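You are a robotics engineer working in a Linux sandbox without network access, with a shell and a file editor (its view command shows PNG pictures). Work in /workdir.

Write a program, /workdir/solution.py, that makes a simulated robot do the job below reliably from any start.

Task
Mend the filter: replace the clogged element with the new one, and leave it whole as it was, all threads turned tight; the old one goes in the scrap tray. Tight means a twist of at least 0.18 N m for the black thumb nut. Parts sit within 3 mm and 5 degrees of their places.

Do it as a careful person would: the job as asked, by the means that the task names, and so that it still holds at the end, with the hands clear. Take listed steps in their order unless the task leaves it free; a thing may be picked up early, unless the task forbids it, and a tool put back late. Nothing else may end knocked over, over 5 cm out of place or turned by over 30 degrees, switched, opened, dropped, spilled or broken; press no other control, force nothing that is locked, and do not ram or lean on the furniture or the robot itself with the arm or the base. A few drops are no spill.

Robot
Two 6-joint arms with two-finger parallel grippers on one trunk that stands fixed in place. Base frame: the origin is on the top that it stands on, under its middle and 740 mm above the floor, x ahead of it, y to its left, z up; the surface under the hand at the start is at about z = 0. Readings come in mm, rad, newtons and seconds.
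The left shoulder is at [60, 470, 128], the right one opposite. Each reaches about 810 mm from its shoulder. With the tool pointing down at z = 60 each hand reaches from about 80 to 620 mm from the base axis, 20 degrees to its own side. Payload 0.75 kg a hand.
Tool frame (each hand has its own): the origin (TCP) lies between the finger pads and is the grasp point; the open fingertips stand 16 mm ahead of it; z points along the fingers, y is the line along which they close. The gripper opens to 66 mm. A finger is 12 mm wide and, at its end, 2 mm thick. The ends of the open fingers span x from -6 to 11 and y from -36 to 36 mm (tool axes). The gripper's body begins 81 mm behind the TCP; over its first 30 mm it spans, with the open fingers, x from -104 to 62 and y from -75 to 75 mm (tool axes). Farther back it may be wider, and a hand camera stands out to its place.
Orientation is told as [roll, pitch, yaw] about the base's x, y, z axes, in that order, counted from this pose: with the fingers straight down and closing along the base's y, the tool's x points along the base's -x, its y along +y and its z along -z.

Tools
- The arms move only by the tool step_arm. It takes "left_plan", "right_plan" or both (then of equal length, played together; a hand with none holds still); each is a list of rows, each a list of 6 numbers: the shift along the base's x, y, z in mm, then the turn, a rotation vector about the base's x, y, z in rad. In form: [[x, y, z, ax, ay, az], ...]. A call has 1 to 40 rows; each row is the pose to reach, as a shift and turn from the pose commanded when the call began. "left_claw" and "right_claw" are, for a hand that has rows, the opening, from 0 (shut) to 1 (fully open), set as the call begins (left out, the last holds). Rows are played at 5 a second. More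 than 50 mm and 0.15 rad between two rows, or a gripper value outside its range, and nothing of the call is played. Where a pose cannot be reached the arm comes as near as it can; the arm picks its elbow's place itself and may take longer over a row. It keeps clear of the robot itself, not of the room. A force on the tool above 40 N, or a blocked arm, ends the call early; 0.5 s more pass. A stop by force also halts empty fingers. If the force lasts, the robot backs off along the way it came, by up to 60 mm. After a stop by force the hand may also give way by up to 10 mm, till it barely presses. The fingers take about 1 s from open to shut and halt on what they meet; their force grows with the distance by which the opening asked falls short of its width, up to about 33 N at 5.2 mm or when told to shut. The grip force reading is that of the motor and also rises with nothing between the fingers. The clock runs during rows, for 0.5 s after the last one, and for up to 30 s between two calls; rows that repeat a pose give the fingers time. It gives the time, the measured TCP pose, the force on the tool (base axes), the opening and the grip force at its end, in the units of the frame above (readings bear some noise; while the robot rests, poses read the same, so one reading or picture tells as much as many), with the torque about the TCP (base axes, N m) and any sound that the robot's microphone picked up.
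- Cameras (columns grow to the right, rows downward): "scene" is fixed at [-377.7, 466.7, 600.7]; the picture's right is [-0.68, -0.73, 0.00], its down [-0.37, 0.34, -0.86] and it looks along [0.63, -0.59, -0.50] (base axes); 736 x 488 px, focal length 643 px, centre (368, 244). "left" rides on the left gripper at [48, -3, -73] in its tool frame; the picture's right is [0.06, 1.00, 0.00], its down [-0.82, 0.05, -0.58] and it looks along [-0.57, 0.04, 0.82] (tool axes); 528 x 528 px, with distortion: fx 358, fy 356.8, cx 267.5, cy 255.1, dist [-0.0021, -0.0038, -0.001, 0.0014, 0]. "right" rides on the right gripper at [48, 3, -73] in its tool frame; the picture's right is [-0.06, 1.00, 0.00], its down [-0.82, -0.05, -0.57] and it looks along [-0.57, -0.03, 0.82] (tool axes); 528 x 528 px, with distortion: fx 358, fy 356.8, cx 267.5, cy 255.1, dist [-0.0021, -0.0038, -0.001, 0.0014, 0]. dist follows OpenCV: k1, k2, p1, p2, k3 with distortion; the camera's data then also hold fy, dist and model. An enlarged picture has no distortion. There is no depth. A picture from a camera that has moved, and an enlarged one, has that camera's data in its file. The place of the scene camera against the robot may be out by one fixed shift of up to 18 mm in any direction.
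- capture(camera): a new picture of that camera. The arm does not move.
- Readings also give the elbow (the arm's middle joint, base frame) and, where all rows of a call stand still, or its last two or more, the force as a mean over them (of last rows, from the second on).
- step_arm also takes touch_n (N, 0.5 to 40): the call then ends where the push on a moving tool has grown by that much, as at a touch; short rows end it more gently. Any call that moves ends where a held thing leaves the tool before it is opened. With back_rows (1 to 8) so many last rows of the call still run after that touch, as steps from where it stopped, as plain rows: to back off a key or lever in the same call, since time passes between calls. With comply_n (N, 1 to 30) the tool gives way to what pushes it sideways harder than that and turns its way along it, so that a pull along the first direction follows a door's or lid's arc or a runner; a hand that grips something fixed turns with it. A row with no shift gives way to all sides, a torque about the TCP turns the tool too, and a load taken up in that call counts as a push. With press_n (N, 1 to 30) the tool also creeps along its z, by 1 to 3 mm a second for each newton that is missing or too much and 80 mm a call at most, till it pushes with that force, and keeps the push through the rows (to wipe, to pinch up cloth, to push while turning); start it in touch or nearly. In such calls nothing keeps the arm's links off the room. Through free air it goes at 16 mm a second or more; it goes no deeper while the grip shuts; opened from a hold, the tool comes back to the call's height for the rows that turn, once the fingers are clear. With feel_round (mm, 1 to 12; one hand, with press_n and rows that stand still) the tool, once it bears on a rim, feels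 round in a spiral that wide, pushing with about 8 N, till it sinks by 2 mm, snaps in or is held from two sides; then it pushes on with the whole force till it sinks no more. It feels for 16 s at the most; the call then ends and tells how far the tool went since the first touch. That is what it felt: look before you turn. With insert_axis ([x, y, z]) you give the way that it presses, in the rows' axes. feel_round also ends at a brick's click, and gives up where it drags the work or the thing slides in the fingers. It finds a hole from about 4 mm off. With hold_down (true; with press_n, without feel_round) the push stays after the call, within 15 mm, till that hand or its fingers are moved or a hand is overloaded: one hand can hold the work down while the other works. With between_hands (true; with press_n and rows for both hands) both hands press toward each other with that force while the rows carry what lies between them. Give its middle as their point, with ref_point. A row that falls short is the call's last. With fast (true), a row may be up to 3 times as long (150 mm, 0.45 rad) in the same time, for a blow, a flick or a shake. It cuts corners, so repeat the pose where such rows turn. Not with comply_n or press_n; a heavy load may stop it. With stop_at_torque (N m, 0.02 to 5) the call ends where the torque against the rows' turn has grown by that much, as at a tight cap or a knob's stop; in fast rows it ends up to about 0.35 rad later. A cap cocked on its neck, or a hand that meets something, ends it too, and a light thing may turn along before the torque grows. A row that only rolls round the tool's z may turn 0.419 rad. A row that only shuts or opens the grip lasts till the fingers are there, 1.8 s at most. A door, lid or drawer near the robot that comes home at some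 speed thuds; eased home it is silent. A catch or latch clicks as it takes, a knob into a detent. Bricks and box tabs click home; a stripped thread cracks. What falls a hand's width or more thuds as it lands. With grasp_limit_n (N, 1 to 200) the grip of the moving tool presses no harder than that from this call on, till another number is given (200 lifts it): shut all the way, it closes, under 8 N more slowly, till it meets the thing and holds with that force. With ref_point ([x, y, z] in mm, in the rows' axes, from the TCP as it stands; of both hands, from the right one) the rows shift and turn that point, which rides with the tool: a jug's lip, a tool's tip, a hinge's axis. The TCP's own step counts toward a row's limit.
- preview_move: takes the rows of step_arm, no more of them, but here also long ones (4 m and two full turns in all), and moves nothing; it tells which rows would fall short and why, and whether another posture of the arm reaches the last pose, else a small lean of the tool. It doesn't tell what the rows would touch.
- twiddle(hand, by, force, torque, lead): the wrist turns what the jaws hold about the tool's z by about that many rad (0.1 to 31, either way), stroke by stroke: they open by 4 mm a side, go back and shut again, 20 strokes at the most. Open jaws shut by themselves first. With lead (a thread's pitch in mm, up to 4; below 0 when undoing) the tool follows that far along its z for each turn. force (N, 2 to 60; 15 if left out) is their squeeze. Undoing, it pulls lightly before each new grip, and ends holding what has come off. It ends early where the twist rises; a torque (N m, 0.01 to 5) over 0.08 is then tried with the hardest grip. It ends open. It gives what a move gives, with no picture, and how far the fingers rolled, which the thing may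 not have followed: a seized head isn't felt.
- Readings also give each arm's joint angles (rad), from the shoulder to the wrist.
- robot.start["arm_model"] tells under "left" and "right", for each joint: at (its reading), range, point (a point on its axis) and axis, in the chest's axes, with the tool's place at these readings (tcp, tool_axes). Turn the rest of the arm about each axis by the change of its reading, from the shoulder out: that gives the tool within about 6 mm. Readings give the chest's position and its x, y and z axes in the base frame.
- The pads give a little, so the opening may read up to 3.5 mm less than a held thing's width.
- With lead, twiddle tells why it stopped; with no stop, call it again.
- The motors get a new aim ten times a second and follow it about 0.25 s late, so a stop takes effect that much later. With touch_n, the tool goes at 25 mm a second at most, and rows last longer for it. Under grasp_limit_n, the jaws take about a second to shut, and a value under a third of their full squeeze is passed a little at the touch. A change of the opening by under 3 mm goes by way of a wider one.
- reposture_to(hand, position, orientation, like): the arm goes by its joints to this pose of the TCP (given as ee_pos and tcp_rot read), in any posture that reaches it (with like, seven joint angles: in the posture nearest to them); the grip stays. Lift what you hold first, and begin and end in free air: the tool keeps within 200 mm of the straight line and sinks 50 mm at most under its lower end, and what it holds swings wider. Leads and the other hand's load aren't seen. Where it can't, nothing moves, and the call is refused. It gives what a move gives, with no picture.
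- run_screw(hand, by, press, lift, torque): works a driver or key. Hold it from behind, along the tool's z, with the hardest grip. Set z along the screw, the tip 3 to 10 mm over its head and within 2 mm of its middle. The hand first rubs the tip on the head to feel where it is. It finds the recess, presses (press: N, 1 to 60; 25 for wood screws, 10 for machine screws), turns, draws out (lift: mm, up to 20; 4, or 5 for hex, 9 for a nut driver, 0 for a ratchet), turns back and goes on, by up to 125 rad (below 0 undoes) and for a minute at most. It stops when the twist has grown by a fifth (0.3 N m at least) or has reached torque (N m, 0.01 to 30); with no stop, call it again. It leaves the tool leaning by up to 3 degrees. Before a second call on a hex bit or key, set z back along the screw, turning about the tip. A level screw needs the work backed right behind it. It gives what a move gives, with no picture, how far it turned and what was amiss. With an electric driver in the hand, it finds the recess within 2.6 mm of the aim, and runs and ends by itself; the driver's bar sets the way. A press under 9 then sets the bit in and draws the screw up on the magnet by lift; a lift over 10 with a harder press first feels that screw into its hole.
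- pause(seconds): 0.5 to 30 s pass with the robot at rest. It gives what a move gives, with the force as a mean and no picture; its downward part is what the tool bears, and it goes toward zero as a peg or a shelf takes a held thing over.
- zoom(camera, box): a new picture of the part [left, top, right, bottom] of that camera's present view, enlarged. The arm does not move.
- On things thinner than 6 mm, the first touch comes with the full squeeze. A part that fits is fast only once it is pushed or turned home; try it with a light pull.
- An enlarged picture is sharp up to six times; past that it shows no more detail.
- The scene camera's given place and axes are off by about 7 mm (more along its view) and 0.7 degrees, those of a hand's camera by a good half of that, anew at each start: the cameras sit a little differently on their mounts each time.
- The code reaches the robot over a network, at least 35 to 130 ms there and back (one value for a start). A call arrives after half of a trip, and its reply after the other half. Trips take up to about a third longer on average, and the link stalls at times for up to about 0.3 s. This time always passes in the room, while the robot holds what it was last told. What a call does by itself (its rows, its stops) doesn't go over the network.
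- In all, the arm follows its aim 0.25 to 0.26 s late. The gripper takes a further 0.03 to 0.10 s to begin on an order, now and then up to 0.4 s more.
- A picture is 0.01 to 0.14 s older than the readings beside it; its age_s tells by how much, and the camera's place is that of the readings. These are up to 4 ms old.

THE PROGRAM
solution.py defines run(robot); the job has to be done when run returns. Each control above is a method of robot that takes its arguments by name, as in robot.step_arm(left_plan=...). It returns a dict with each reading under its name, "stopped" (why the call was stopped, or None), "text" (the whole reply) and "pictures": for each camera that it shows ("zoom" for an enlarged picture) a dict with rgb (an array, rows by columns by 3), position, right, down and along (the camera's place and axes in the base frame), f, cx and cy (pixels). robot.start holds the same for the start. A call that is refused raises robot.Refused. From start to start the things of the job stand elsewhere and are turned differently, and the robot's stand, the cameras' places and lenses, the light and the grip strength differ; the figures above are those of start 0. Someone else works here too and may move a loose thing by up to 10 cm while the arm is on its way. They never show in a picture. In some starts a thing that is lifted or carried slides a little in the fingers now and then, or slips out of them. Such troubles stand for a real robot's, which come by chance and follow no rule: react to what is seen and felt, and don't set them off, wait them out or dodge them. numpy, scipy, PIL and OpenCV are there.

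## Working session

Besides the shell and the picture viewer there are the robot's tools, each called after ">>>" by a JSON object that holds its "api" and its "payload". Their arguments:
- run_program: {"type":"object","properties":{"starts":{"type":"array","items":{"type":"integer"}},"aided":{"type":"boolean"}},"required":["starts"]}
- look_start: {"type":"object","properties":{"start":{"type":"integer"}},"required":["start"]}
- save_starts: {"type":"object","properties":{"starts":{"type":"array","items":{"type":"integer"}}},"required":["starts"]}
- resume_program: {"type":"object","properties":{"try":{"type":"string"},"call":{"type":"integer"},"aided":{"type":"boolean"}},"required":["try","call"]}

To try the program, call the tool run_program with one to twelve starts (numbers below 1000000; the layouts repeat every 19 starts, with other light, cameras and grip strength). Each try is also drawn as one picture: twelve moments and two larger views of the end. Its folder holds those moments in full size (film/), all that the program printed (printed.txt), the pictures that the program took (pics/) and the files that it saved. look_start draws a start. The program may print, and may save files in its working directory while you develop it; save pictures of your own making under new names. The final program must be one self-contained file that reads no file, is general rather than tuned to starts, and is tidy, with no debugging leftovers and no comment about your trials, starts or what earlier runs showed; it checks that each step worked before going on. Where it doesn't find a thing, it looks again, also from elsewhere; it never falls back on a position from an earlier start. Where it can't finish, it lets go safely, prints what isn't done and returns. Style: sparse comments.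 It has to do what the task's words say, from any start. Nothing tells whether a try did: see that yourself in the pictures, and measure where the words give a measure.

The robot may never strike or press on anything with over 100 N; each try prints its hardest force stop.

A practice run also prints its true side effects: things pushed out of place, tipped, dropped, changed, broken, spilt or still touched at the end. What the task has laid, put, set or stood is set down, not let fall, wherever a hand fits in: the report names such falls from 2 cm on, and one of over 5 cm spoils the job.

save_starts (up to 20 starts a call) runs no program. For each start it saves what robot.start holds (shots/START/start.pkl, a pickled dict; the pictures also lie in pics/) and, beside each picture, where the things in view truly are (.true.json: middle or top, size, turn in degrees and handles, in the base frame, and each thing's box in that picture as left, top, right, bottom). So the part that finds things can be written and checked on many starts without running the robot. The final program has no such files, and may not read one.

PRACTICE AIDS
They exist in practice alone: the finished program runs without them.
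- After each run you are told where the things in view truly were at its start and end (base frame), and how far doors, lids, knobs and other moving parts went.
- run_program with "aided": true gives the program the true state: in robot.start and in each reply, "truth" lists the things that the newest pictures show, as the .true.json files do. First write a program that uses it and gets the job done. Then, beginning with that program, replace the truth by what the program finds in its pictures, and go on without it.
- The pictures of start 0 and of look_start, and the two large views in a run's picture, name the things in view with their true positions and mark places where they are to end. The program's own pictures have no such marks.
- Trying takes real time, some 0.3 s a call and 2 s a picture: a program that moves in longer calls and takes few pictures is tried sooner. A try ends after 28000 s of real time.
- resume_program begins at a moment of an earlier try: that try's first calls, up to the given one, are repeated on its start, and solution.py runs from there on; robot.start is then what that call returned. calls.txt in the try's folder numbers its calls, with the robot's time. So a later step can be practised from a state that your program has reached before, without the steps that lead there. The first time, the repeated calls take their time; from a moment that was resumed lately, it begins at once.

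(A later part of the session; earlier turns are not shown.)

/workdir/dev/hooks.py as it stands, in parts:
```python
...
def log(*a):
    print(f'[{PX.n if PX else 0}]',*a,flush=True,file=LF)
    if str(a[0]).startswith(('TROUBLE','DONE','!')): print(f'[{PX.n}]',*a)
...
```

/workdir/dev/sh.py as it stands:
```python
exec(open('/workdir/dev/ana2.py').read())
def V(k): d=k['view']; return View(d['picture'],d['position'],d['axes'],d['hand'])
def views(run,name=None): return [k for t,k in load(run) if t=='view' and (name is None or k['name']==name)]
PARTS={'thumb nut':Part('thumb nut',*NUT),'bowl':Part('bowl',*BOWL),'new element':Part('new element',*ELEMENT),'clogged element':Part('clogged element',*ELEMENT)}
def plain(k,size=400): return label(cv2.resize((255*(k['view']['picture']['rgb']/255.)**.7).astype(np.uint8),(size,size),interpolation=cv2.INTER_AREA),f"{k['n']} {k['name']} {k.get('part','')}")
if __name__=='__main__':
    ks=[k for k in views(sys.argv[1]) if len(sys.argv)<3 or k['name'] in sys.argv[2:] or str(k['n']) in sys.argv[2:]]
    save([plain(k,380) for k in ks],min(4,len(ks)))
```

```bash
cd /workdir && cat > dev/lg.sh <<'E'
#!/bin/bash
# lg.sh run from to
awk -v a=${2:-0} -v b=${3:-9999} '{n=substr($1,2)+0; if(n>=a&&n<=b) print}' /workdir/runs/$1/log.txt | grep -v "settle\|grasp " | sed 's/stopped in row/stop/; s/(right hand): //; s/(left hand): //; s/the force on the tool changed by as much as was asked.*got//; s/the force on the tool changed by as.*/touch/; s/  */ /g' | cut -c1-170
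E
chmod +x dev/lg.sh; dev/lg.sh 020_start0 150; dev/lg.sh 020_start3 105; python dev/sh.py 020_start3 filter tray
```

```text
[151] filter 3 [-0.01 -0.1 0.08] [-0.02 0.01 0.01] 0.01
[152] load new element [ 2.96 -0.45 -12.12] [ 0.47 -0.11] 0.98 world [208.76 -12.7 170.7 ] T[204 -10 171] tilt 1 yaw 77.0
[155] aimed [ -0.01 0.3 130.77] tilt [-0.4 -0.02] q5 1.2 F [ 3.8 11.8 1.3] [ 0.22 -0.01 0. ] 39.0 T[205 -9 159] tilt 0 yaw 77.0 t 269.0
[156] >> step_arm {'touch_n': 12} -> stop 38 touch
[157] pushed 0.3 [ 3.4 -0.12 95.13] tilt [-0.41 -0.07] q5 1.19 F [0.4 2.6 0.7] [-0.2 0.11 0. ] 39.0 T[206 -9 79] tilt 0 yaw 77.0 t 278.4
[161] mark new element [0.5 0.87 0.16] 0.85
[161] filter 5 [ 0.92 0.63 -0.09] [-0.4 0.3 -0.02] 0.14
[162] pinpoint new element [ -0.11 -0.07 107.04] 0.94 T[206 -9 79] tilt 0 yaw 77.0
[162] === stage new on
[164] spy bowl [ 175.08 -162.06 70.23] 0.9 T[ 172 -156 36] tilt 0 yaw -83.0
[166] spy bowl [ 173. -163.66 71.76] 0.81 T[ 172 -156 36] tilt 0 yaw -83.0
[168] spy bowl [ 172.65 -164.58 70.88] 0.94 T[ 172 -156 36] tilt 0 yaw -83.0
[181] filter 4 [-0.28 0.8 0.29] [ 0.15 0.01 -0.03] 0.15
[182] load bowl [ 4.52 -0.13 -12.4 ] [ 0.69 -0.37] 0.92 world [210.27 -14.3 179.2 ] T[207 -12 178] tilt 1 yaw -89.0
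[192] aimed [ -0.44 -0.21 127.23] tilt [-0.5 -1.08] q5 1.2 F [-1.6 -3.4 0. ] [-0.17 0.12 -0.02] 56.2 T[206 -8 93] tilt 1 yaw -90.0 t 318.2
[193] >> step_arm {'touch_n': 12} -> stop 5 touch
[194] pushed 12.0 [ 3.01 -1.17 115.51] tilt [-0.68 -1.07] q5 1.2 F [-1.7 -4.2 -3. ] [ 0.24 -0.06 0. ] 56.2 T[205 -9 90] tilt 1 yaw -90.0 t 320.4
[195] >> step_arm {'press_n': 8, 'feel_round': 3, 'insert_axis': [0, 0, -1]} -> stop 5 it sank and bears again, or is held from two sides; the commande ['the right tool w
[196] felt 1.5 [ 2.69 -2.12 105.06] tilt [-0.39 -0.2 ] q5 1.2 F [2.7 5.9 1.3] [-0.2 0.12 -0.02] 56.2 T[206 -10 80] tilt 0 yaw -90.0 t 327.9
[197] >> step_arm {'touch_n': 12} -> stop 3 touch
[198] pushed 1.8 [ 2.51 -2.42 105.36] tilt [-0.48 -0.47] q5 1.2 F [-2.1 -7.5 -2.9] [ 0.22 -0.1 0.01] 56.2 T[205 -10 80] tilt 0 yaw -90.0 t 329.9
[202] mark bowl [-0.38 -0.19 1.22] 0.69
[202] filter 5 [-0.31 -1.51 -0.29] [ 0.34 -0.21 0.06] 0.05
[203] pinpoint bowl [ -0.6 0.13 118.2 ] 0.94 T[205 -10 80] tilt 0 yaw -90.0
[203] === stage bowl on
[205] spy thumb nut [102.11 -91.54 18.33] 0.9 T[ 96 -88 10] tilt 0 yaw -134.0
[209] spy thumb nut [102.6 -90.49 19.68] 0.84 T[ 96 -88 10] tilt 0 yaw -134.0
[212] spy thumb nut [102.36 -90.73 20.28] 0.91 T[ 96 -88 10] tilt 0 yaw -134.0
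[218] filter 4 [-0.27 -0.33 0.15] [-0.04 0.02 0.01] 0.06
[219] load thumb nut [ 2.09 -0.22 -1.09] [-0.54 0.34] 0.91 world [209.22 -12.66 151.95] T[206 -11 151] tilt 1 yaw 26.0
[222] aimed [ -0.12 -0.27 129.85] tilt [-0.08 -0.53] q5 -2.58 F [ 2.8 10.6 1.7] [-0.15 0.07 -0.04] 28.1 T[203 -12 138] tilt 1 yaw -117.0 t 374.4
[223] >> step_arm {'touch_n': 10} -> stop 7 touch
[224] touched 125.1 [ -2.23 -4.14 143.07] tilt [-0.04 -1.22] q5 -2.57 F [-0.2 0.4 1.3] [-0.24 0.13 0.03] 28.1 T[202 -15 133] tilt 1 yaw -117.0 t 377.5
[226] turned [ -3.05 -3.33 142.38] tilt [ 0.04 -1.06] q5 2.62 F [-0.8 -0.4 0. ] [-0.04 0.1 -0.03] 28.1 T[201 -14 133] tilt 1 yaw -54.0 t 381.9
[227] pulled [ -2.91 -2.31 149.6 ] tilt [ 0.05 -0.97] q5 2.62 F [-0.8 -2.2 -4.4] [ 0.24 -0.04 0. ] 28.1 T[201 -13 140] tilt 1 yaw -55.0 t 383.0
[230] filter 4 [ 0.18 0.01 -0.29] [-0. -0.04 0.05] 0.03
[231] load thumb nut [ 1.84 -0.16 -1.1 ] [-0.43 -0.12] 0.96 world [208.91 -12.37 155.67] T[205 -11 154] tilt 1 yaw 26.0
[241] aimed [ 1.27 0.55 126.87] tilt [ 0.17 -0.31] q5 -2.6 F [1.8 4.2 3.4] [-0.22 0.11 -0.01] 28.1 T[204 -11 135] tilt 0 yaw -115.0 t 400.9
[242] >> step_arm {'touch_n': 10} -> stop 8 touch
[243] touched 124.1 [ 0.39 -0.5 141.98] tilt [ 0.38 -0.03] q5 -2.6 F [ 0. 0.8 -0.4] [-0.13 0.11 0.01] 28.2 T[205 -10 132] tilt 0 yaw -114.0 t 403.8
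[245] turned [ 0.82 -0.39 140.96] tilt [0.5 0.15] q5 2.6 F [ 0.4 -1.2 -0.4] [ 0.31 -0.29 0.07] 28.2 T[205 -10 131] tilt 0 yaw -51.0 t 407.9
[246] pulled [ 0.84 -0.25 141.05] tilt [ 0.45 -0.02] q5 2.6 F [ -0.8 -6.9 -22.2] [ 0.25 -0.15 0.07] 28.2 T[205 -10 131] tilt 0 yaw -51.0 t 409.1
[251] gripped [ -1.32 -1.48 141.56] tilt [-0.14 -0.37] q5 -2.6 F [1.4 7.3 2.9] [-0.18 0.22 -0.01] 28.2 T[205 -10 131] tilt 0 yaw -51.0 t 417.1
[252] turned [ 1.11 -2.14 140.62] tilt [-0.02 -0.43] q5 2.59 F [1.3 2.4 1.5] [ 0.22 -0.25 0.05] 28.2 T[205 -10 130] tilt 0 yaw 11.0 t 423.9
[260] gripped [ -1.04 -1.2 141.21] tilt [-0.19 -0.21] q5 -2.6 F [0.1 2. 0.3] [ 0.07 -0.01 0.06] 28.2 T[205 -10 130] tilt 0 yaw 11.0 t 434.8
[261] turned [ 1.02 -1.98 140.81] tilt [-0.01 -0.39] q5 2.59 F [ 1.4 1.5 -0.3] [ 0.3 -0.33 0.06] 28.2 T[205 -10 129] tilt 0 yaw 73.0 t 440.7
[266] gripped [ -0.73 -0.82 137.39] tilt [ 0.24 -0.16] q5 -2.59 F [-0.6 -0.6 -0.1] [-0.04 -0.26 0.02] 28.5 T[205 -10 129] tilt 0 yaw 73.0 t 448.7
[267] turned [ 0.84 -1.27 136.96] tilt [ 0.41 -0.17] q5 2.59 F [ 2.2 2.2 -1.3] [ 0.23 -0.16 0.09] 28.6 T[205 -10 128] tilt 0 yaw 134.0 t 454.7
[271] gripped [ -0.45 -0.32 137.54] tilt [ 0.48 -0.01] q5 -2.6 F [2.1 2.4 0.7] [-0.21 -0.09 -0.05] 28.2 T[205 -10 128] tilt 0 yaw 134.0 t 462.0
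[272] turned [ 0.93 -0.91 136.64] tilt [ 0.62 -0.14] q5 2.59 F [1. 1.9 0.5] [ 0.15 -0.08 0.09] 28.2 T[205 -10 127] tilt 0 yaw -165.0 t 470.0
[275] gripped [ 0.26 -0.12 137.01] tilt [0.54 0.17] q5 -2.6 F [2.8 7.5 0. ] [-0.08 0.24 0.02] 28.2 T[205 -10 127] tilt 0 yaw -165.0 t 476.5
[276] turned [ 0.62 -0.12 136.41] tilt [0.68 0.1 ] q5 2.59 F [-0.5 -1.2 -0.1] [ 0.12 -0.29 0.06] 28.2 T[205 -10 127] tilt 0 yaw -103.0 t 482.4
[279] gripped [ 0.08 -0.34 137.04] tilt [0.5 0.06] q5 -2.59 F [1.3 2.4 0.4] [0.08 0.2 0.04] 28.6 T[205 -10 127] tilt 0 yaw -102.0 t 488.9
[280] turned [ 0.74 -0.61 136.57] tilt [ 0.62 -0.11] q5 2.6 F [1.1 0.1 0. ] [ 0.17 -0.04 0.05] 28.6 T[205 -10 126] tilt 0 yaw -39.0 t 494.9
[283] gripped [ -0.17 -0.24 136.62] tilt [ 0.61 -0.01] q5 -2.6 F [2.4 7.6 1.7] [-0.42 -0.07 -0.08] 28.8 T[205 -10 126] tilt 0 yaw -39.0 t 501.4
[284] >> step_arm {'stop_at_torque': 0.12} -> stop 11 the torque grew by the amount asked; the commanded pose is now []
[285] turned [ 0.22 0.65 136.56] tilt [0.61 0.32] q5 -0.8 F [0.3 2. 0.5] [-0.11 0.31 0.01] 28.8 T[205 -10 125] tilt 0 yaw -142.0 t 506.7
[286] twist 0.19 -0.74
[287] twist 0.26 -0.69
[288] twist 0.25 -0.63
[289] twist 0.33 -0.58
[290] twist 0.34 -0.54
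[291] twist 0.37 -0.49
[295] mark thumb nut [-0.37 0.2 0.23] 0.78
[295] filter 5 [-0.13 0.61 0.27] [-0.02 -0.07 -0.08] 0.03
[296] pinpoint thumb nut [ -0.33 -0.01 135.79] 0.83 T[205 -10 125] tilt 0 yaw -159.0
[296] === stage nut on
[297] DONE
[105] down stop 8 [ 0.56 -0.5 -0.41]
[107] === stage bowl off
[110] tray [162.5 72.5 28. ] 0.95 [[173.0, 78.0, 4.0], None]
[113] screws 0
[115] screws 0
[118] screws 0
[118] === stage trouble
[119] TROUBLE the clogged element was not seen on the filter
```

View /workdir/pics/m.png

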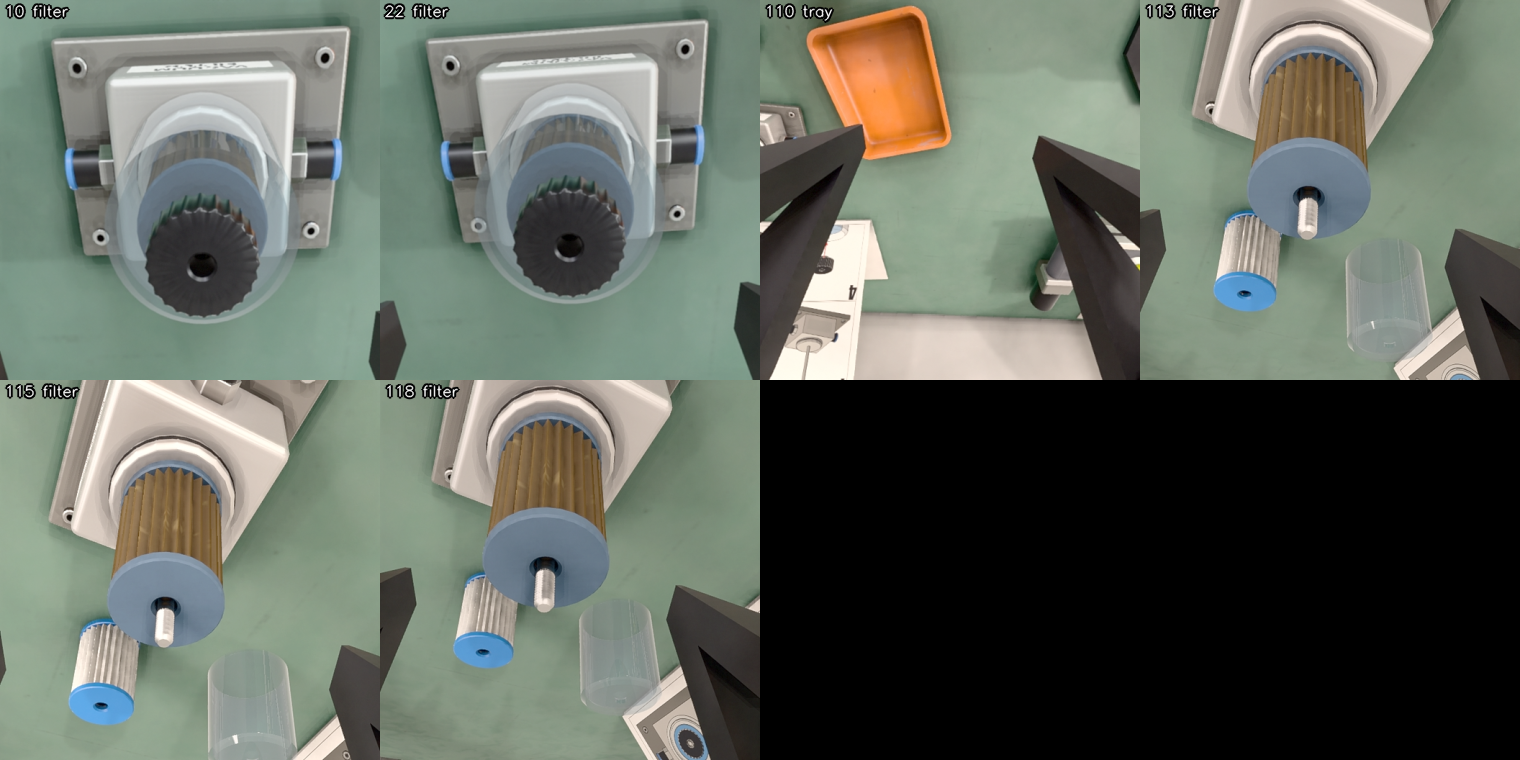

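```bash
cd /workdir && cat src/a_vision.py
```

```text
"""Replaces the clogged element of the vacuum filter. Lengths are in mm, angles in rad."""
import itertools
from dataclasses import dataclass

import cv2
import numpy as np
from scipy import ndimage
from scipy.spatial.transform import Rotation

UP = np.array([0.0, 0.0, 1.0])
DOWN = np.diag([-1.0, 1.0, -1.0])
SCREWS = np.array([[x, y, 11.0] for x in (-35, 35) for y in (-50, 50)])
ROD_TIP = 123.4
PITCH = 1.0
SHADES = {"dark": (-0.8, -0.8, -0.8), "blue": (-1.5, -1.5, 3), "pale": (3, -6, 3), "clear": (5, -10, 5),
          "orange": (1.5, -1.5, 0)}


@dataclass(eq=False)
class Part:
    """A round part. Its pose is the middle of its top and the axis that points out of the top.

    Its figure serves to find it and its edges to measure it. Each entry is a cylinder: radius, depths of its two
    ends, the stretches of its outline that show, and the shade by which the inside stands out.
    """
    name: str
    width: float
    height: float
    seat: float
    grip_depth: float
    figure: tuple
    edges: tuple
    top: np.ndarray = None
    axis: np.ndarray = None
    fitted: bool = True


ELEMENT = (39.0, 56.0, 107.0, 10.0,
           ((19.85, 0.5, 3.6, "upper lower", "blue"), (19.5, 0.5, 56.0, "upper lower sides", "pale")),
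           ((19.85, 0.5, 3.6, "upper lower", "blue"), (19.85, 3.6, 55.6, "lower", "blue"),
            (5.1, 0.0, 0.0, "ring", "any"), (4.1, 1.0, 1.0, "ring", "any")))
BOWL = (57.0, 72.0, 116.0, 12.0,
        ((28.0, 2.5, 72.0, "upper lower sides", "clear"),),
        ((28.5, 4.5, 72.0, "lower sides", "any"), (25.0, 0.0, 0.0, "upper", "any"), (28.5, 4.5, 4.5, "lower", "any")))
NUT = (29.0, 19.0, 135.0, 0.0,
       ((14.5, 0.9, 12.0, "upper lower", "dark"), (14.5, 0.9, 12.0, "upper lower", "pale")),
       ((14.75, 0.9, 13.0, "upper", "dark"), (14.75, 0.9, 13.0, "lower", "any"),
        (3.4, 0.6, 0.6, "ring", "any"), (4.05, 0.0, 0.0, "ring", "any")))
TIP_EDGES = ((1.98, 0.0, 0.0, "ring", "any"), (2.95, 1.0, 10.0, "upper sides", "any"))


class Trouble(Exception):
    pass


class Slipped(Trouble):
    pass


def turn(vector):
    return Rotation.from_rotvec(vector).as_matrix()


def turn_of(matrix):
    return Rotation.from_matrix(matrix).as_rotvec()


def norm(v):
    return np.linalg.norm(v, axis=-1)


def unit(v):
    return v / np.maximum(norm(v), 1e-9)[..., None]


def dot(a, b):
    return (a * b).sum(-1)


def flat(v):
    return v * [1, 1, 0]


def heading(angle):
    return np.stack([np.cos(angle), np.sin(angle), np.zeros_like(angle)], -1)


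def pointing_down(yaw, lean=0.0):
    return turn(UP * yaw) @ turn([0, -lean, 0]) @ DOWN


def onto(a, b):
    """The least rotation that takes the direction a to b."""
    across = np.cross(a, b)
    return turn(unit(across) * np.arctan2(norm(across), a @ b))


def level_grid(centre, half, step):
    a = np.arange(-half, half + step / 2, step)
    return centre + np.stack(np.meshgrid(a, a, [0.0], indexing="ij"), -1)[:, :, 0]


def best_motion(points, normals, gaps, pivot, sigma, scale, gone=0.0):
    """The shift and turn about the pivot that move points by the gaps along their normals, heedless of strays."""
    rows, x = np.c_[normals, np.cross(points - pivot, normals)] * sigma, np.zeros(6)
    for width in (8, 4, 2, 1, 1, 1):
        weight = 1 / ((width * scale) ** 2 + (rows @ x - gaps) ** 2)
        x = np.linalg.solve(rows.T @ (rows * weight[:, None]) + np.eye(6), rows.T @ (weight * gaps) - gone / sigma)
    return x * sigma


class View:
    """A picture with its camera, and the pose and opening of the fingers that stand in it."""

    def __init__(self, picture, position=None, axes=None, hand=None):
        self.picture, self.hand = picture, hand
        self.position = np.array(picture["position"], float) if position is None else position
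        self.axes = np.c_[picture["right"], picture["down"], picture["along"]] if axes is None else axes
        self.focal = np.array([picture["f"], picture.get("fy", picture["f"])])
        self.centre = np.array([picture["cx"], picture["cy"]])
        self.size = np.array(picture["rgb"].shape[1::-1])

    def moved(self, shift, rotation, pivot):
        def carry(point):
            return pivot + shift + rotation @ (point - pivot)
        hand = self.hand and (carry(self.hand[0]), rotation @ self.hand[1], self.hand[2])
        return View(self.picture, carry(self.position), rotation @ self.axes, hand)

    def project(self, points):
        local = (points - self.position) @ self.axes
        x, y = (local[..., i] / np.maximum(local[..., 2], 1.0) for i in (0, 1))
        k1, k2, p1, p2 = self.picture.get("dist", np.zeros(4))[:4]
        r = np.minimum(x * x + y * y, 2.0)
        gain = 1 + r * (k1 + r * k2)
        return self.centre + self.focal * np.stack([x * gain + 2 * p1 * x * y + p2 * (r + 2 * x * x),
                                                    y * gain + 2 * p2 * x * y + p1 * (r + 2 * y * y)], -1)

    def pixel_size(self, point):
        return max((point - self.position) @ self.axes[:, 2], 1.0) / self.focal[0]

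    def shows(self, points):
        pixels = self.project(points)
        seen = np.all((pixels > 2) & (pixels < self.size - 2), -1)
        if self.hand:
            tcp, rotation, opening = self.hand
            eye, ray = (self.position - tcp) @ rotation, (points - self.position) @ rotation
            for x in (12, -4):
                hit = eye + ray * ((x - eye[0]) / np.minimum(ray[..., :1], -1e-3))
                seen &= (hit[..., 2] > 18) | (abs(hit[..., 1]) < opening / 2 - 1.5)
        return seen

    def colours(self, points, blur=0.7):
        pixels = (self.project(points) - 0.5).reshape(-1, 2).T[::-1]
        image = cv2.GaussianBlur(self.picture["rgb"].astype(np.float32), (0, 0), blur)
        values = [ndimage.map_coordinates(image[..., i], pixels, order=1, mode="nearest") for i in range(3)]
        return np.stack(values, -1).reshape(points.shape)

    def contrast(self, shade, points, outward, span):
        """How much the shade falls across each point of an outline; about 1 at a plain edge."""
        blur = np.clip(0.3 * span / self.pixel_size(points.reshape(-1, 3).mean(0)), 0.7, 6)
        pair = self.colours(np.stack([points - span * outward, points + span * outward]), blur)
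        return measure(shade, pair[0] - pair[1]) / (pair.mean((0, -1)) + 15)

    def edges(self, shade, points, outward, reach):
        """How far out from each point of an outline the picture's edge lies, and how strong it is."""
        pixel = self.pixel_size(points.mean(0))
        step = max(reach / 16, pixel / 2)
        offsets = np.arange(-21, 22) * step
        profile = self.colours(points[:, None] + offsets[:, None] * outward[:, None], max(0.7, step / pixel))
        slope = measure(shade, -6 * ndimage.gaussian_filter1d(profile, 1.2, order=1, axis=1))
        slope /= profile.mean((1, 2))[:, None] + 15
        near = np.maximum(1 - 0.6 * (offsets / reach) ** 2, 0)
        best = (np.sqrt(np.maximum(slope, 0)) * near)[:, 1:-1].argmax(1) + 1
        a, b, c = (slope[np.arange(len(best)), best + i] for i in (-1, 0, 1))
        return offsets[best] + step * np.clip(0.5 * (a - c) / np.minimum(a - 2 * b + c, -1e-9), -1, 1), b


def measure(shade, colours):
    return 3 * norm(colours) if shade == "any" else colours @ np.array(SHADES[shade], np.float32)


def outline(eye, top, axis, radius, start, end, stretches, count):
    """Points on the outline of cylinders as seen from the eye, and the outward directions there."""
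    top, axis = top[..., None, :], axis[..., None, :]
    height = dot(eye - top, axis)
    radial = eye - top - height[..., None] * axis
    front, side = unit(radial), unit(np.cross(axis, radial))
    graze = np.arccos(np.minimum(radius / np.maximum(norm(radial), 1e-6), 1))
    t = (np.arange(count) + 0.5) / count * 2 - 1
    near, far = t * graze, np.pi + t * (np.pi - graze)
    points, outward = [], []
    for stretch in stretches.split():
        angle, depth = {"upper": (np.where(height > -start, far, near), start),
                        "lower": (np.where(height < -end, far, near), end),
                        "sides": (np.sign(t) * graze, (start + abs(t) * (end - start))[:, None]),
                        "ring": (np.pi * t + 0 * graze, start)}[stretch]
        spoke = np.cos(angle)[..., None] * front + np.sin(angle)[..., None] * side
        point = top - depth * axis + radius * spoke
        normal = spoke
        if stretch != "sides":
            normal = unit(np.cross(np.cross(axis, spoke), point - eye))
            away = spoke if stretch == "ring" else spoke + axis * (1e-3 if stretch == "upper" else -1e-3)
            normal = normal * np.sign(dot(normal, away))[..., None]
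        points.append(point)
        outward.append(normal)
    return np.concatenate(points, -2), np.concatenate(outward, -2)


def trace(view, edges, top, axis, reach):
    """The edges that the picture shows near a part's pose: points, normals, gaps, and how many were looked for."""
    found, wanted = [], 0
    for radius, start, end, stretches, shade in edges:
        points, outward = outline(view.position, top, axis, radius, start, end, stretches, 36)
        gaps, strength = view.edges(shade, points, outward, min(reach, radius / 2))
        seen = view.shows(points) & view.shows(points + 1.0 * outward)
        found.append(np.c_[points, outward, gaps][seen & (strength > 0.15)])
        wanted += seen.sum()
    found = np.vstack(found)
    return found[:, :3], found[:, 3:6], found[:, 6], wanted


def refine(view, edges, top, axis, sigma, reach=3.0):
    """Fits a part's pose to the picture; also gives the share of its edges that agree."""
    gone, fine = np.zeros(6), 0.12 + 0.3 * view.pixel_size(top)
    for reach in np.geomspace(reach, 4 * fine, 4):
        points, normals, gaps, wanted = trace(view, edges, top, axis, reach)
        motion = best_motion(points, normals, gaps, top, np.array(sigma, float), max(fine, reach / 8), gone)
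        top, axis, gone = top + motion[:3], turn(motion[3:]) @ axis, gone + motion
    return top, axis, np.sum(abs(gaps) < 2.5 * fine) / max(wanted, 60)


def likeness(view, figure, tops, axes, span):
    """How well a figure stands out at each of many poses, up to 1."""
    scores = []
    for *cylinder, shade in figure:
        points, outward = outline(view.position, tops, axes, *cylinder, 8)
        seen = view.shows(points)
        score = np.clip(view.contrast(shade, points, outward, span), -0.5, 1)
        scores.append((score * seen).sum(-1) / np.maximum(seen.sum(-1), 0.8 * seen.shape[-1]))
    return np.mean(scores, 0)


def best_places(view, figure, centre, half, step, axis=UP):
    """The places on a level where a figure stands out most, best first, with their scores."""
    tops = level_grid(centre, half, step)
    score, seen = np.zeros(tops.shape[:2]), view.shows(tops)
    if seen.any():
        score[seen] = likeness(view, figure, tops[seen], axis, 0.9 * step)
    peaks = (score == ndimage.maximum_filter(score, 7)) & (score > 0.2)
    order = np.argsort(-score[peaks])
    return list(zip(tops[peaks][order], score[peaks][order]))


def locate(view, part, near, half, sigma):
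    """Poses near a place, on its level, where an upright part may be: the top and how well it fits, best first."""
    fits = []
    for top, score in best_places(view, part.figure, near, half, np.clip(half / 25, 1.0, 3.0))[:3]:
        top, _, share = refine(view, part.edges, top, UP, [2, 2, sigma, 0.01, 0.01, 0.01])
        fits.append((top, share * min(1.0, 0.6 + 0.6 * score)))
    return sorted(fits, key=lambda fit: -fit[1])


def find_mount(view, opening):
    """How far a hand camera (view in tool axes) truly sits from its given place, told by the open fingers."""
    y, points, outward = opening / 2, [], []
    for side in ([1, -1, 1], [1, 1, 1]):
        for a, b, count in (([8.9, y, 16], [0.6, y, 16], 10), ([-0.65, y, 14.5], [-4.4, y, -8], 16),
                            ([14.3, y + 5.3, -2], [10.3, y + 0.55, 14.5], 16)):
            line = np.linspace(a, b, count) * side
            points.append(line)
            outward.append(unit(np.cross(line - view.position, line[-1] - line[0])) * side[1])
    points, outward = np.vstack(points), np.vstack(outward)
    span = np.arange(-12, 12.1, 1.0)
    shifts = np.array(list(itertools.product(span, span, span[::2])))
    mount = shifts[np.clip(view.contrast("dark", points - shifts[:, None], outward, 0.8), -0.5, 0.5).mean(1).argmax()]
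    for reach in (1.4, 0.9, 0.6):
        gaps, strength = view.edges("dark", points - mount, outward, reach)
        good = strength > 0.15
        mount = mount - best_motion(points[good], outward[good], gaps[good], 0.0,
                                    np.array([4, 4, 5, 1e-6, 1e-6, 1e-6]), 0.12, np.r_[-mount, 0, 0, 0])[:3]
    return mount, np.mean(good & (abs(gaps) < 0.3))


def screw_spots(view, centre, half):
    """Places on the level of the plate's screws that look like a bright ring round a dark hole, and how much so."""
    step = 0.25
    grid = level_grid(flat(centre) + UP * SCREWS[0, 2], half, step)
    grey = view.colours(grid, 0.5).mean(2)
    r = np.hypot(*np.mgrid[-14:15, -14:15]) * step
    window = ((r < 3.3) / np.sum(r < 3.3)).astype(np.float32)
    ring = np.interp(r, [1.5, 2.4], [0, 1]).astype(np.float32)
    ring -= (ring * window).sum()
    ring /= np.sqrt((ring ** 2 * window).sum())
    spread = cv2.filter2D(grey ** 2, -1, window) - cv2.filter2D(grey, -1, window) ** 2
    match = cv2.filter2D(grey, -1, ring * window) / np.sqrt(np.maximum(spread, 0) + 9)
    peaks = np.argwhere(((match == ndimage.maximum_filter(match, 9)) & (match > 0.78))[1:-1, 1:-1]) + 1
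    spots = []
    for i, j in peaks[np.argsort(-match[tuple(peaks.T)])[:14]]:
        fine = [0.5 * (a - c) / min(a - 2 * b + c, -1e-9) for a, b, c in (match[i - 1:i + 2, j], match[i, j - 1:j + 2])]
        spots.append([*(grid[i, j, :2] + step * np.array(fine)), match[i, j]])
    return np.array(spots).reshape(-1, 3)


def match_screws(spots, screws, slack, swing):
    """Pairs of a screw and the spot where it shows, for the pattern shifted and turned within the given bounds."""
    seen, model = spots[:, 0] + 1j * spots[:, 1], screws[:, 0] + 1j * screws[:, 1]
    best, pairs = 0.0, []
    for (i, j), (a, b) in itertools.product(itertools.permutations(range(len(seen)), 2),
                                            itertools.combinations(range(4), 2)):
        spin = (seen[j] - seen[i]) / (model[b] - model[a])
        placed = (model - model[a]) * spin + seen[i]
        shift = abs(placed.mean() - model.mean())
        if abs(abs(spin) - 1) > 0.12 or abs(np.angle(spin)) > swing or shift > slack:
            continue
        gaps = abs(placed[:, None] - seen)
        hits = [(k, gaps[k].argmin()) for k in range(4) if gaps[k].min() < min(5, slack)]
        score = sum(spots[n, 2] for _, n in hits) - shift / 100
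        if score > best:
            best, pairs = score, [(screws[k], np.r_[spots[n, :2], screws[k, 2]]) for k, n in hits]
    return pairs


def line_up(eye, pairs, pivot, sigma, scale):
    """The shift and turn about the pivot that put each pair's first point on the line of sight to its second."""
    model, seen = (np.array(points) for points in zip(*pairs))
    rays = unit(seen - eye)
    across = unit(np.cross(rays, [1.0, 0, 0]))
    normals = np.vstack([across, np.cross(rays, across)])
    shift, rotation = np.zeros(3), np.eye(3)
    for width in (30, 10, 3, 1, 1):
        points = np.tile((model - pivot) @ rotation.T + pivot + shift, (2, 1))
        gaps = dot(eye - points, normals)
        motion = best_motion(points, normals, gaps, pivot + shift, sigma, width * scale, np.r_[shift, turn_of(rotation)])
        shift, rotation = shift + motion[:3], turn(motion[3:]) @ rotation
    return shift, rotation, abs(gaps).max()
```

```bash
cd /workdir && cat src/b_arm.py
```

```text
class Rig:
    """The robot and its latest readings."""

    def __init__(self, robot):
        self.robot, self.state = robot, robot.start

    def step(self, **arguments):
        self.state = self.robot.step_arm(**arguments)
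        return self.state["stopped"]

    def picture(self, camera, box=None):
        if box is None:
            return self.robot.capture(camera=camera)["pictures"][camera]
        return self.robot.zoom(camera=camera, box=box)["pictures"]["zoom"]


class Arm:
    """One arm. Poses are true ones: the readings, corrected by joint offsets that its camera has measured.

    The aim is what the joints were last told; the play tells where each stands in its dead band, from -1 to 1.
    """

    def __init__(self, rig, side):
        self.rig, self.side = rig, side
        model = rig.robot.start["arm_model"][side]
        self.used = [j for j, axis in enumerate(model["axis"]) if np.any(axis)]
        chest = np.array(rig.state["chest position"])
        self.axes = unit(np.array(model["axis"])[self.used])
        self.pivots = np.array(model["point"])[self.used] + chest
        self.zero, self.limits = np.array(model["at"])[self.used], np.array(model["range"])[self.used]
        self.tcp = np.array(model["tcp"]) + chest
        self.tool = Rotation.from_matrix(np.array(model["tool_axes"]).T).as_matrix()
        self.offsets, self.play, self.mount = np.zeros(6), np.zeros(6), np.zeros(3)
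        self.aim = self.eye = self.load = self.load_top = self.load_axis = None

    def read(self, name):
        return np.array(self.rig.state[f"{self.side}_{name}"], float)

    def chain(self, q):
        """The tool's position, rotation and Jacobian at the given joint angles."""
        rotation, shift, axes, pivots = np.eye(3), np.zeros(3), [], []
        for axis, pivot, own in zip(self.axes, self.pivots, turn(self.axes * (q - self.zero)[:, None])):
            axes.append(rotation @ axis)
            pivots.append(rotation @ pivot + shift)
            shift = shift + rotation @ (pivot - own @ pivot)
            rotation = rotation @ own
        tcp = rotation @ self.tcp + shift
        return tcp, rotation @ self.tool, np.vstack([np.cross(axes, tcp - np.array(pivots)).T, np.transpose(axes)])

    def solve(self, position, rotation, q):
        """Joint angles for a pose, from q on; None where there are none."""
        scale = np.array([1, 1, 1, 200, 200, 200])
        for _ in range(40):
            p, r, jac = self.chain(q)
            error = np.r_[position - p, turn_of(rotation @ r.T)] * scale
            if norm(error) < 0.02:
                return q
            jac = jac * scale[:, None]
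            step = np.linalg.solve(jac.T @ jac + 20 * np.eye(6), jac.T @ error)
            q = q + step * min(1.0, 0.4 / abs(step).max())
        return None

    def posture(self, position, rotation):
        """Joint angles for a pose that lies well within reach and keeps the elbow off the side wall, else None."""
        q = self.solve(position, rotation, self.zero)
        if q is None:
            return None
        q[5] = (q[5] + np.pi) % (2 * np.pi) - np.pi
        shoulder, upper = turn(self.axes[:2] * (q - self.zero)[:2, None])
        outward = (shoulder @ upper @ (self.pivots[2] - self.pivots[1]))[1] * np.sign(self.pivots[0, 1])
        room = np.minimum(q - self.offsets - self.limits[:, 0], self.limits[:, 1] - q + self.offsets)
        return q if outward < 55 and np.all(room > [0.1, 0.05, 0.45, 0.1, 0.05, 0.2]) else None

    def within_reach(self, position, rotation):
        """The position, drawn toward the middle of the arm's reach as far as need be."""
        for _ in range(30):
            if self.posture(position, rotation) is not None:
                return position
            spoke = position - self.pivots[1]
            position = position + 8 * unit(350 * unit(flat(spoke)) - flat(spoke) - 0.3 * UP * spoke[2])
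        raise Trouble(f"a pose is out of the {self.side} arm's reach")

    def bearing(self, position):
        return np.arctan2(*(position - self.pivots[0])[1::-1])

    def joints(self):
        """The joint readings are coarse; the tool's read pose refines them."""
        q = self.read("joint angles")[self.used]
        p, r, jac = self.chain(q)
        rotation = Rotation.from_euler("xyz", self.read("tcp_rot")).as_matrix() @ DOWN
        weight = 1 / np.array([0.12] * 3 + [0.002] * 3)
        error, jac = np.r_[self.read("ee_pos") - p, turn_of(rotation @ r.T)] * weight, jac * weight[:, None]
        return q + np.linalg.solve(jac.T @ jac + np.eye(6) / 0.0007 ** 2, jac.T @ error) + self.offsets

    def pose(self):
        return self.chain(self.joints())[:2]

    def correct(self, shift, rotation, pivot):
        """Takes note that the hand truly stands so much shifted and turned about the pivot."""
        q = self.joints()
        p, r, _ = self.chain(q)
        true = self.solve(pivot + shift + rotation @ (p - pivot), rotation @ r, q)
        if true is not None:
            self.offsets = self.offsets + true - q

    def lag(self, q):
        """How far each joint sags from its aim, and how far it trails it through friction."""
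        reach = norm(flat(self.chain(q)[0] - self.pivots[0]))
        return np.array([[0, -0.039 * reach, -7.5, 0, 0, 0], [2.3, 0.03 * reach, 6.5, 2, 4, 2.5]]) / 1000

    def take_aim(self):
        """Commands a pose outright, so that the aim is known."""
        q = self.joints() - self.offsets
        self.aim, self.play = q + self.lag(q)[0], np.zeros(6)
        p, r, _ = self.chain(self.aim)
        self.rig.state = self.rig.robot.reposture_to(
            hand=self.side, position=p.tolist(), orientation=Rotation.from_matrix(r @ DOWN).as_euler("xyz").tolist(),
            like=self.read("joint angles").tolist())

    def follow(self, path, claw=None, **options):
        """Plays a path of joint angles, with each joint's lag taken up beforehand. Tells why it stopped, if so."""
        if claw is not None:
            options[f"{self.side}_claw"] = float(np.clip(claw / 66, 0, 1))
        for first in range(0, len(path), 40):
            goals = np.vstack([self.joints(), path[first:first + 40]]) - self.offsets
            play, aims = self.play, []
            sag, band = self.lag(goals[0])
            strain = np.clip(self.aim - goals[0] - sag - band * play, -band - 0.003, band + 0.003)
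            for last, goal in zip(goals, goals[1:]):
                play = np.where(abs(goal - last) > 5e-4, np.sign(goal - last), play)
                sag, band = self.lag(goal)
                aims.append(goal + sag + band * play + strain)
            p0, r0, _ = self.chain(self.aim)
            rows = [[*(p - p0), *turn_of(r @ r0.T)] for p, r, _ in map(self.chain, aims)]
            stopped = self.rig.step(**{f"{self.side}_plan": np.round(rows, 5).tolist()}, **options)
            q = self.joints() - self.offsets
            sag, band = self.lag(q)
            self.aim, self.play = aims[-1], np.clip((aims[-1] - q - sag - strain) / band, -1, 1)
            if stopped:
                self.take_aim()
            if self.load and self.read("opening") < self.load.width - 12:
                raise Slipped(f"the {self.load.name} slipped out of the fingers")
            if stopped:
                return stopped
        return None

    def go(self, position, rotation=None, pace=25.0, **options):
        """Moves along a straight line; pace is the longest row."""
        path = [self.joints()]
        p0, r0, _ = self.chain(path[0])
        rotation = r0 if rotation is None else rotation
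        roll = 0.0
        if norm(turn_of(rotation @ r0.T)) > 0.5 and self.posture(position, rotation) is not None:
            roll = self.posture(position, rotation)[5] - path[0][5]
        spin = turn_of(rotation @ turn(-UP * roll) @ r0.T)
        count = int(np.ceil(1.5 * max(norm(position - p0) / pace, (norm(spin) + abs(roll)) / 0.1, 0.1)))
        for t in np.linspace(0, 1, count + 1)[1:]:
            t = t * t * (3 - 2 * t)
            path.append(self.solve(p0 + t * (position - p0), turn(t * spin) @ r0 @ turn(UP * t * roll), path[-1]))
            if path[-1] is None:
                raise Trouble(f"a move leads out of the {self.side} arm's reach")
        return self.follow(path[1:], **options)

    def rise(self, height, **options):
        p, r = self.pose()
        return self.go(p + UP * height, r, **options)

    def settle(self, position, rotation, tolerance=0.5, height=1.5, point=np.zeros(3), tries=8):
        """Brings a point of the tool (tool axes) to where it lies in the given pose; the wrist does the last bit."""
        if norm(self.pose()[0] - position) > 6 + height or norm(turn_of(rotation @ self.pose()[1].T)) > 0.04:
            self.go(position, rotation, pace=15)
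        weight = np.array([1, 1, 0.5, 50, 50, 30])
        for _ in range(tries):
            q = self.joints()
            p, r, jac = self.chain(q)
            jac[:3] += np.cross(jac[3:].T, r @ point).T
            error = np.r_[position + rotation @ point - p - r @ point, turn_of(rotation @ r.T)]
            log('      settle', error[:3], np.degrees(error[3:]))  #D
            near = abs(error[2]) < height and norm(error[3:5]) < 0.02 and norm(error[:2]) < 2.5
            if near and norm(error[:2]) < tolerance:
                return True
            if near and r[2, 2] < -0.97:
                step = np.r_[0, 0, 0, np.linalg.solve(jac[:2, 3:5], error[:2]), 0]
            else:
                if abs(np.linalg.solve(jac, error)[1]) < 0.004:
                    jac[:, 1] = 0
                jac *= weight[:, None]
                step = np.linalg.solve(jac.T @ jac + 200 * np.eye(6), jac.T @ (error * weight))
            self.follow([q + 0.85 * step] * 2)
        return False

    def roll(self, angle, pace=0.4, **options):
        """Turns the last joint alone, clockwise as seen from behind the tool."""
        t = np.linspace(0, angle, int(np.ceil(abs(angle) / pace)) + 1)
        return self.follow(self.joints() + t[:, None] * np.eye(6)[5], **options)

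    def feel_round(self):
        """Presses down and feels round for the hole."""
        self.rig.step(**{f"{self.side}_plan": [[0] * 6] * 5}, press_n=8, feel_round=3, insert_axis=[0, 0, -1])
        self.take_aim()

    def twist(self):
        """The torque against a clockwise roll."""
        return -self.read("moment") @ self.pose()[1][:, 2]

    def claw(self, opening, **options):
        travel = abs(opening - self.read("opening")) if opening else 20
        return self.follow([self.joints()] * int(2 + travel / 15), claw=opening, **options)

    def look(self, points=None, margin=4.0):
        """A picture of the hand's camera, enlarged round the points if any are given."""
        q = self.joints()
        (read_p, read_r, _), (p, r, _) = self.chain(q - self.offsets), self.chain(q)
        box = None
        if points is not None:
            view = self.eye.moved(p + r @ self.mount, r, np.zeros(3))
            pixels, margin = view.project(points), margin / view.pixel_size(points.mean(0))
            low, high = np.maximum(pixels.min(0) - margin, 0), np.minimum(pixels.max(0) + margin, view.size)
            half = view.size / 2 * np.clip(((high - low) / view.size).max(), 1 / 6, 1)
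            middle = np.clip((low + high) / 2, half, view.size - half)
            box = np.r_[middle - half, middle + half].round().astype(int).tolist()
        view = View(self.rig.picture(self.side, box)).moved(p - read_p + r @ self.mount, r @ read_r.T, read_p)
        view.hand = p, r, float(self.read("opening"))
        keep('look', view=view.__dict__, side=self.side, load=self.load and self.load.name, truth=self.rig.robot.truth)  #D
        return view

    def measure_mount(self):
        p, r, _ = self.chain(self.joints() - self.offsets)
        self.eye = View(self.rig.picture(self.side)).moved(-p, r.T, p)
        self.mount, share = find_mount(self.eye, float(self.read("opening")))
        log('mount', self.side, self.mount, round(share, 2))  #D
        return share > 0.7
```

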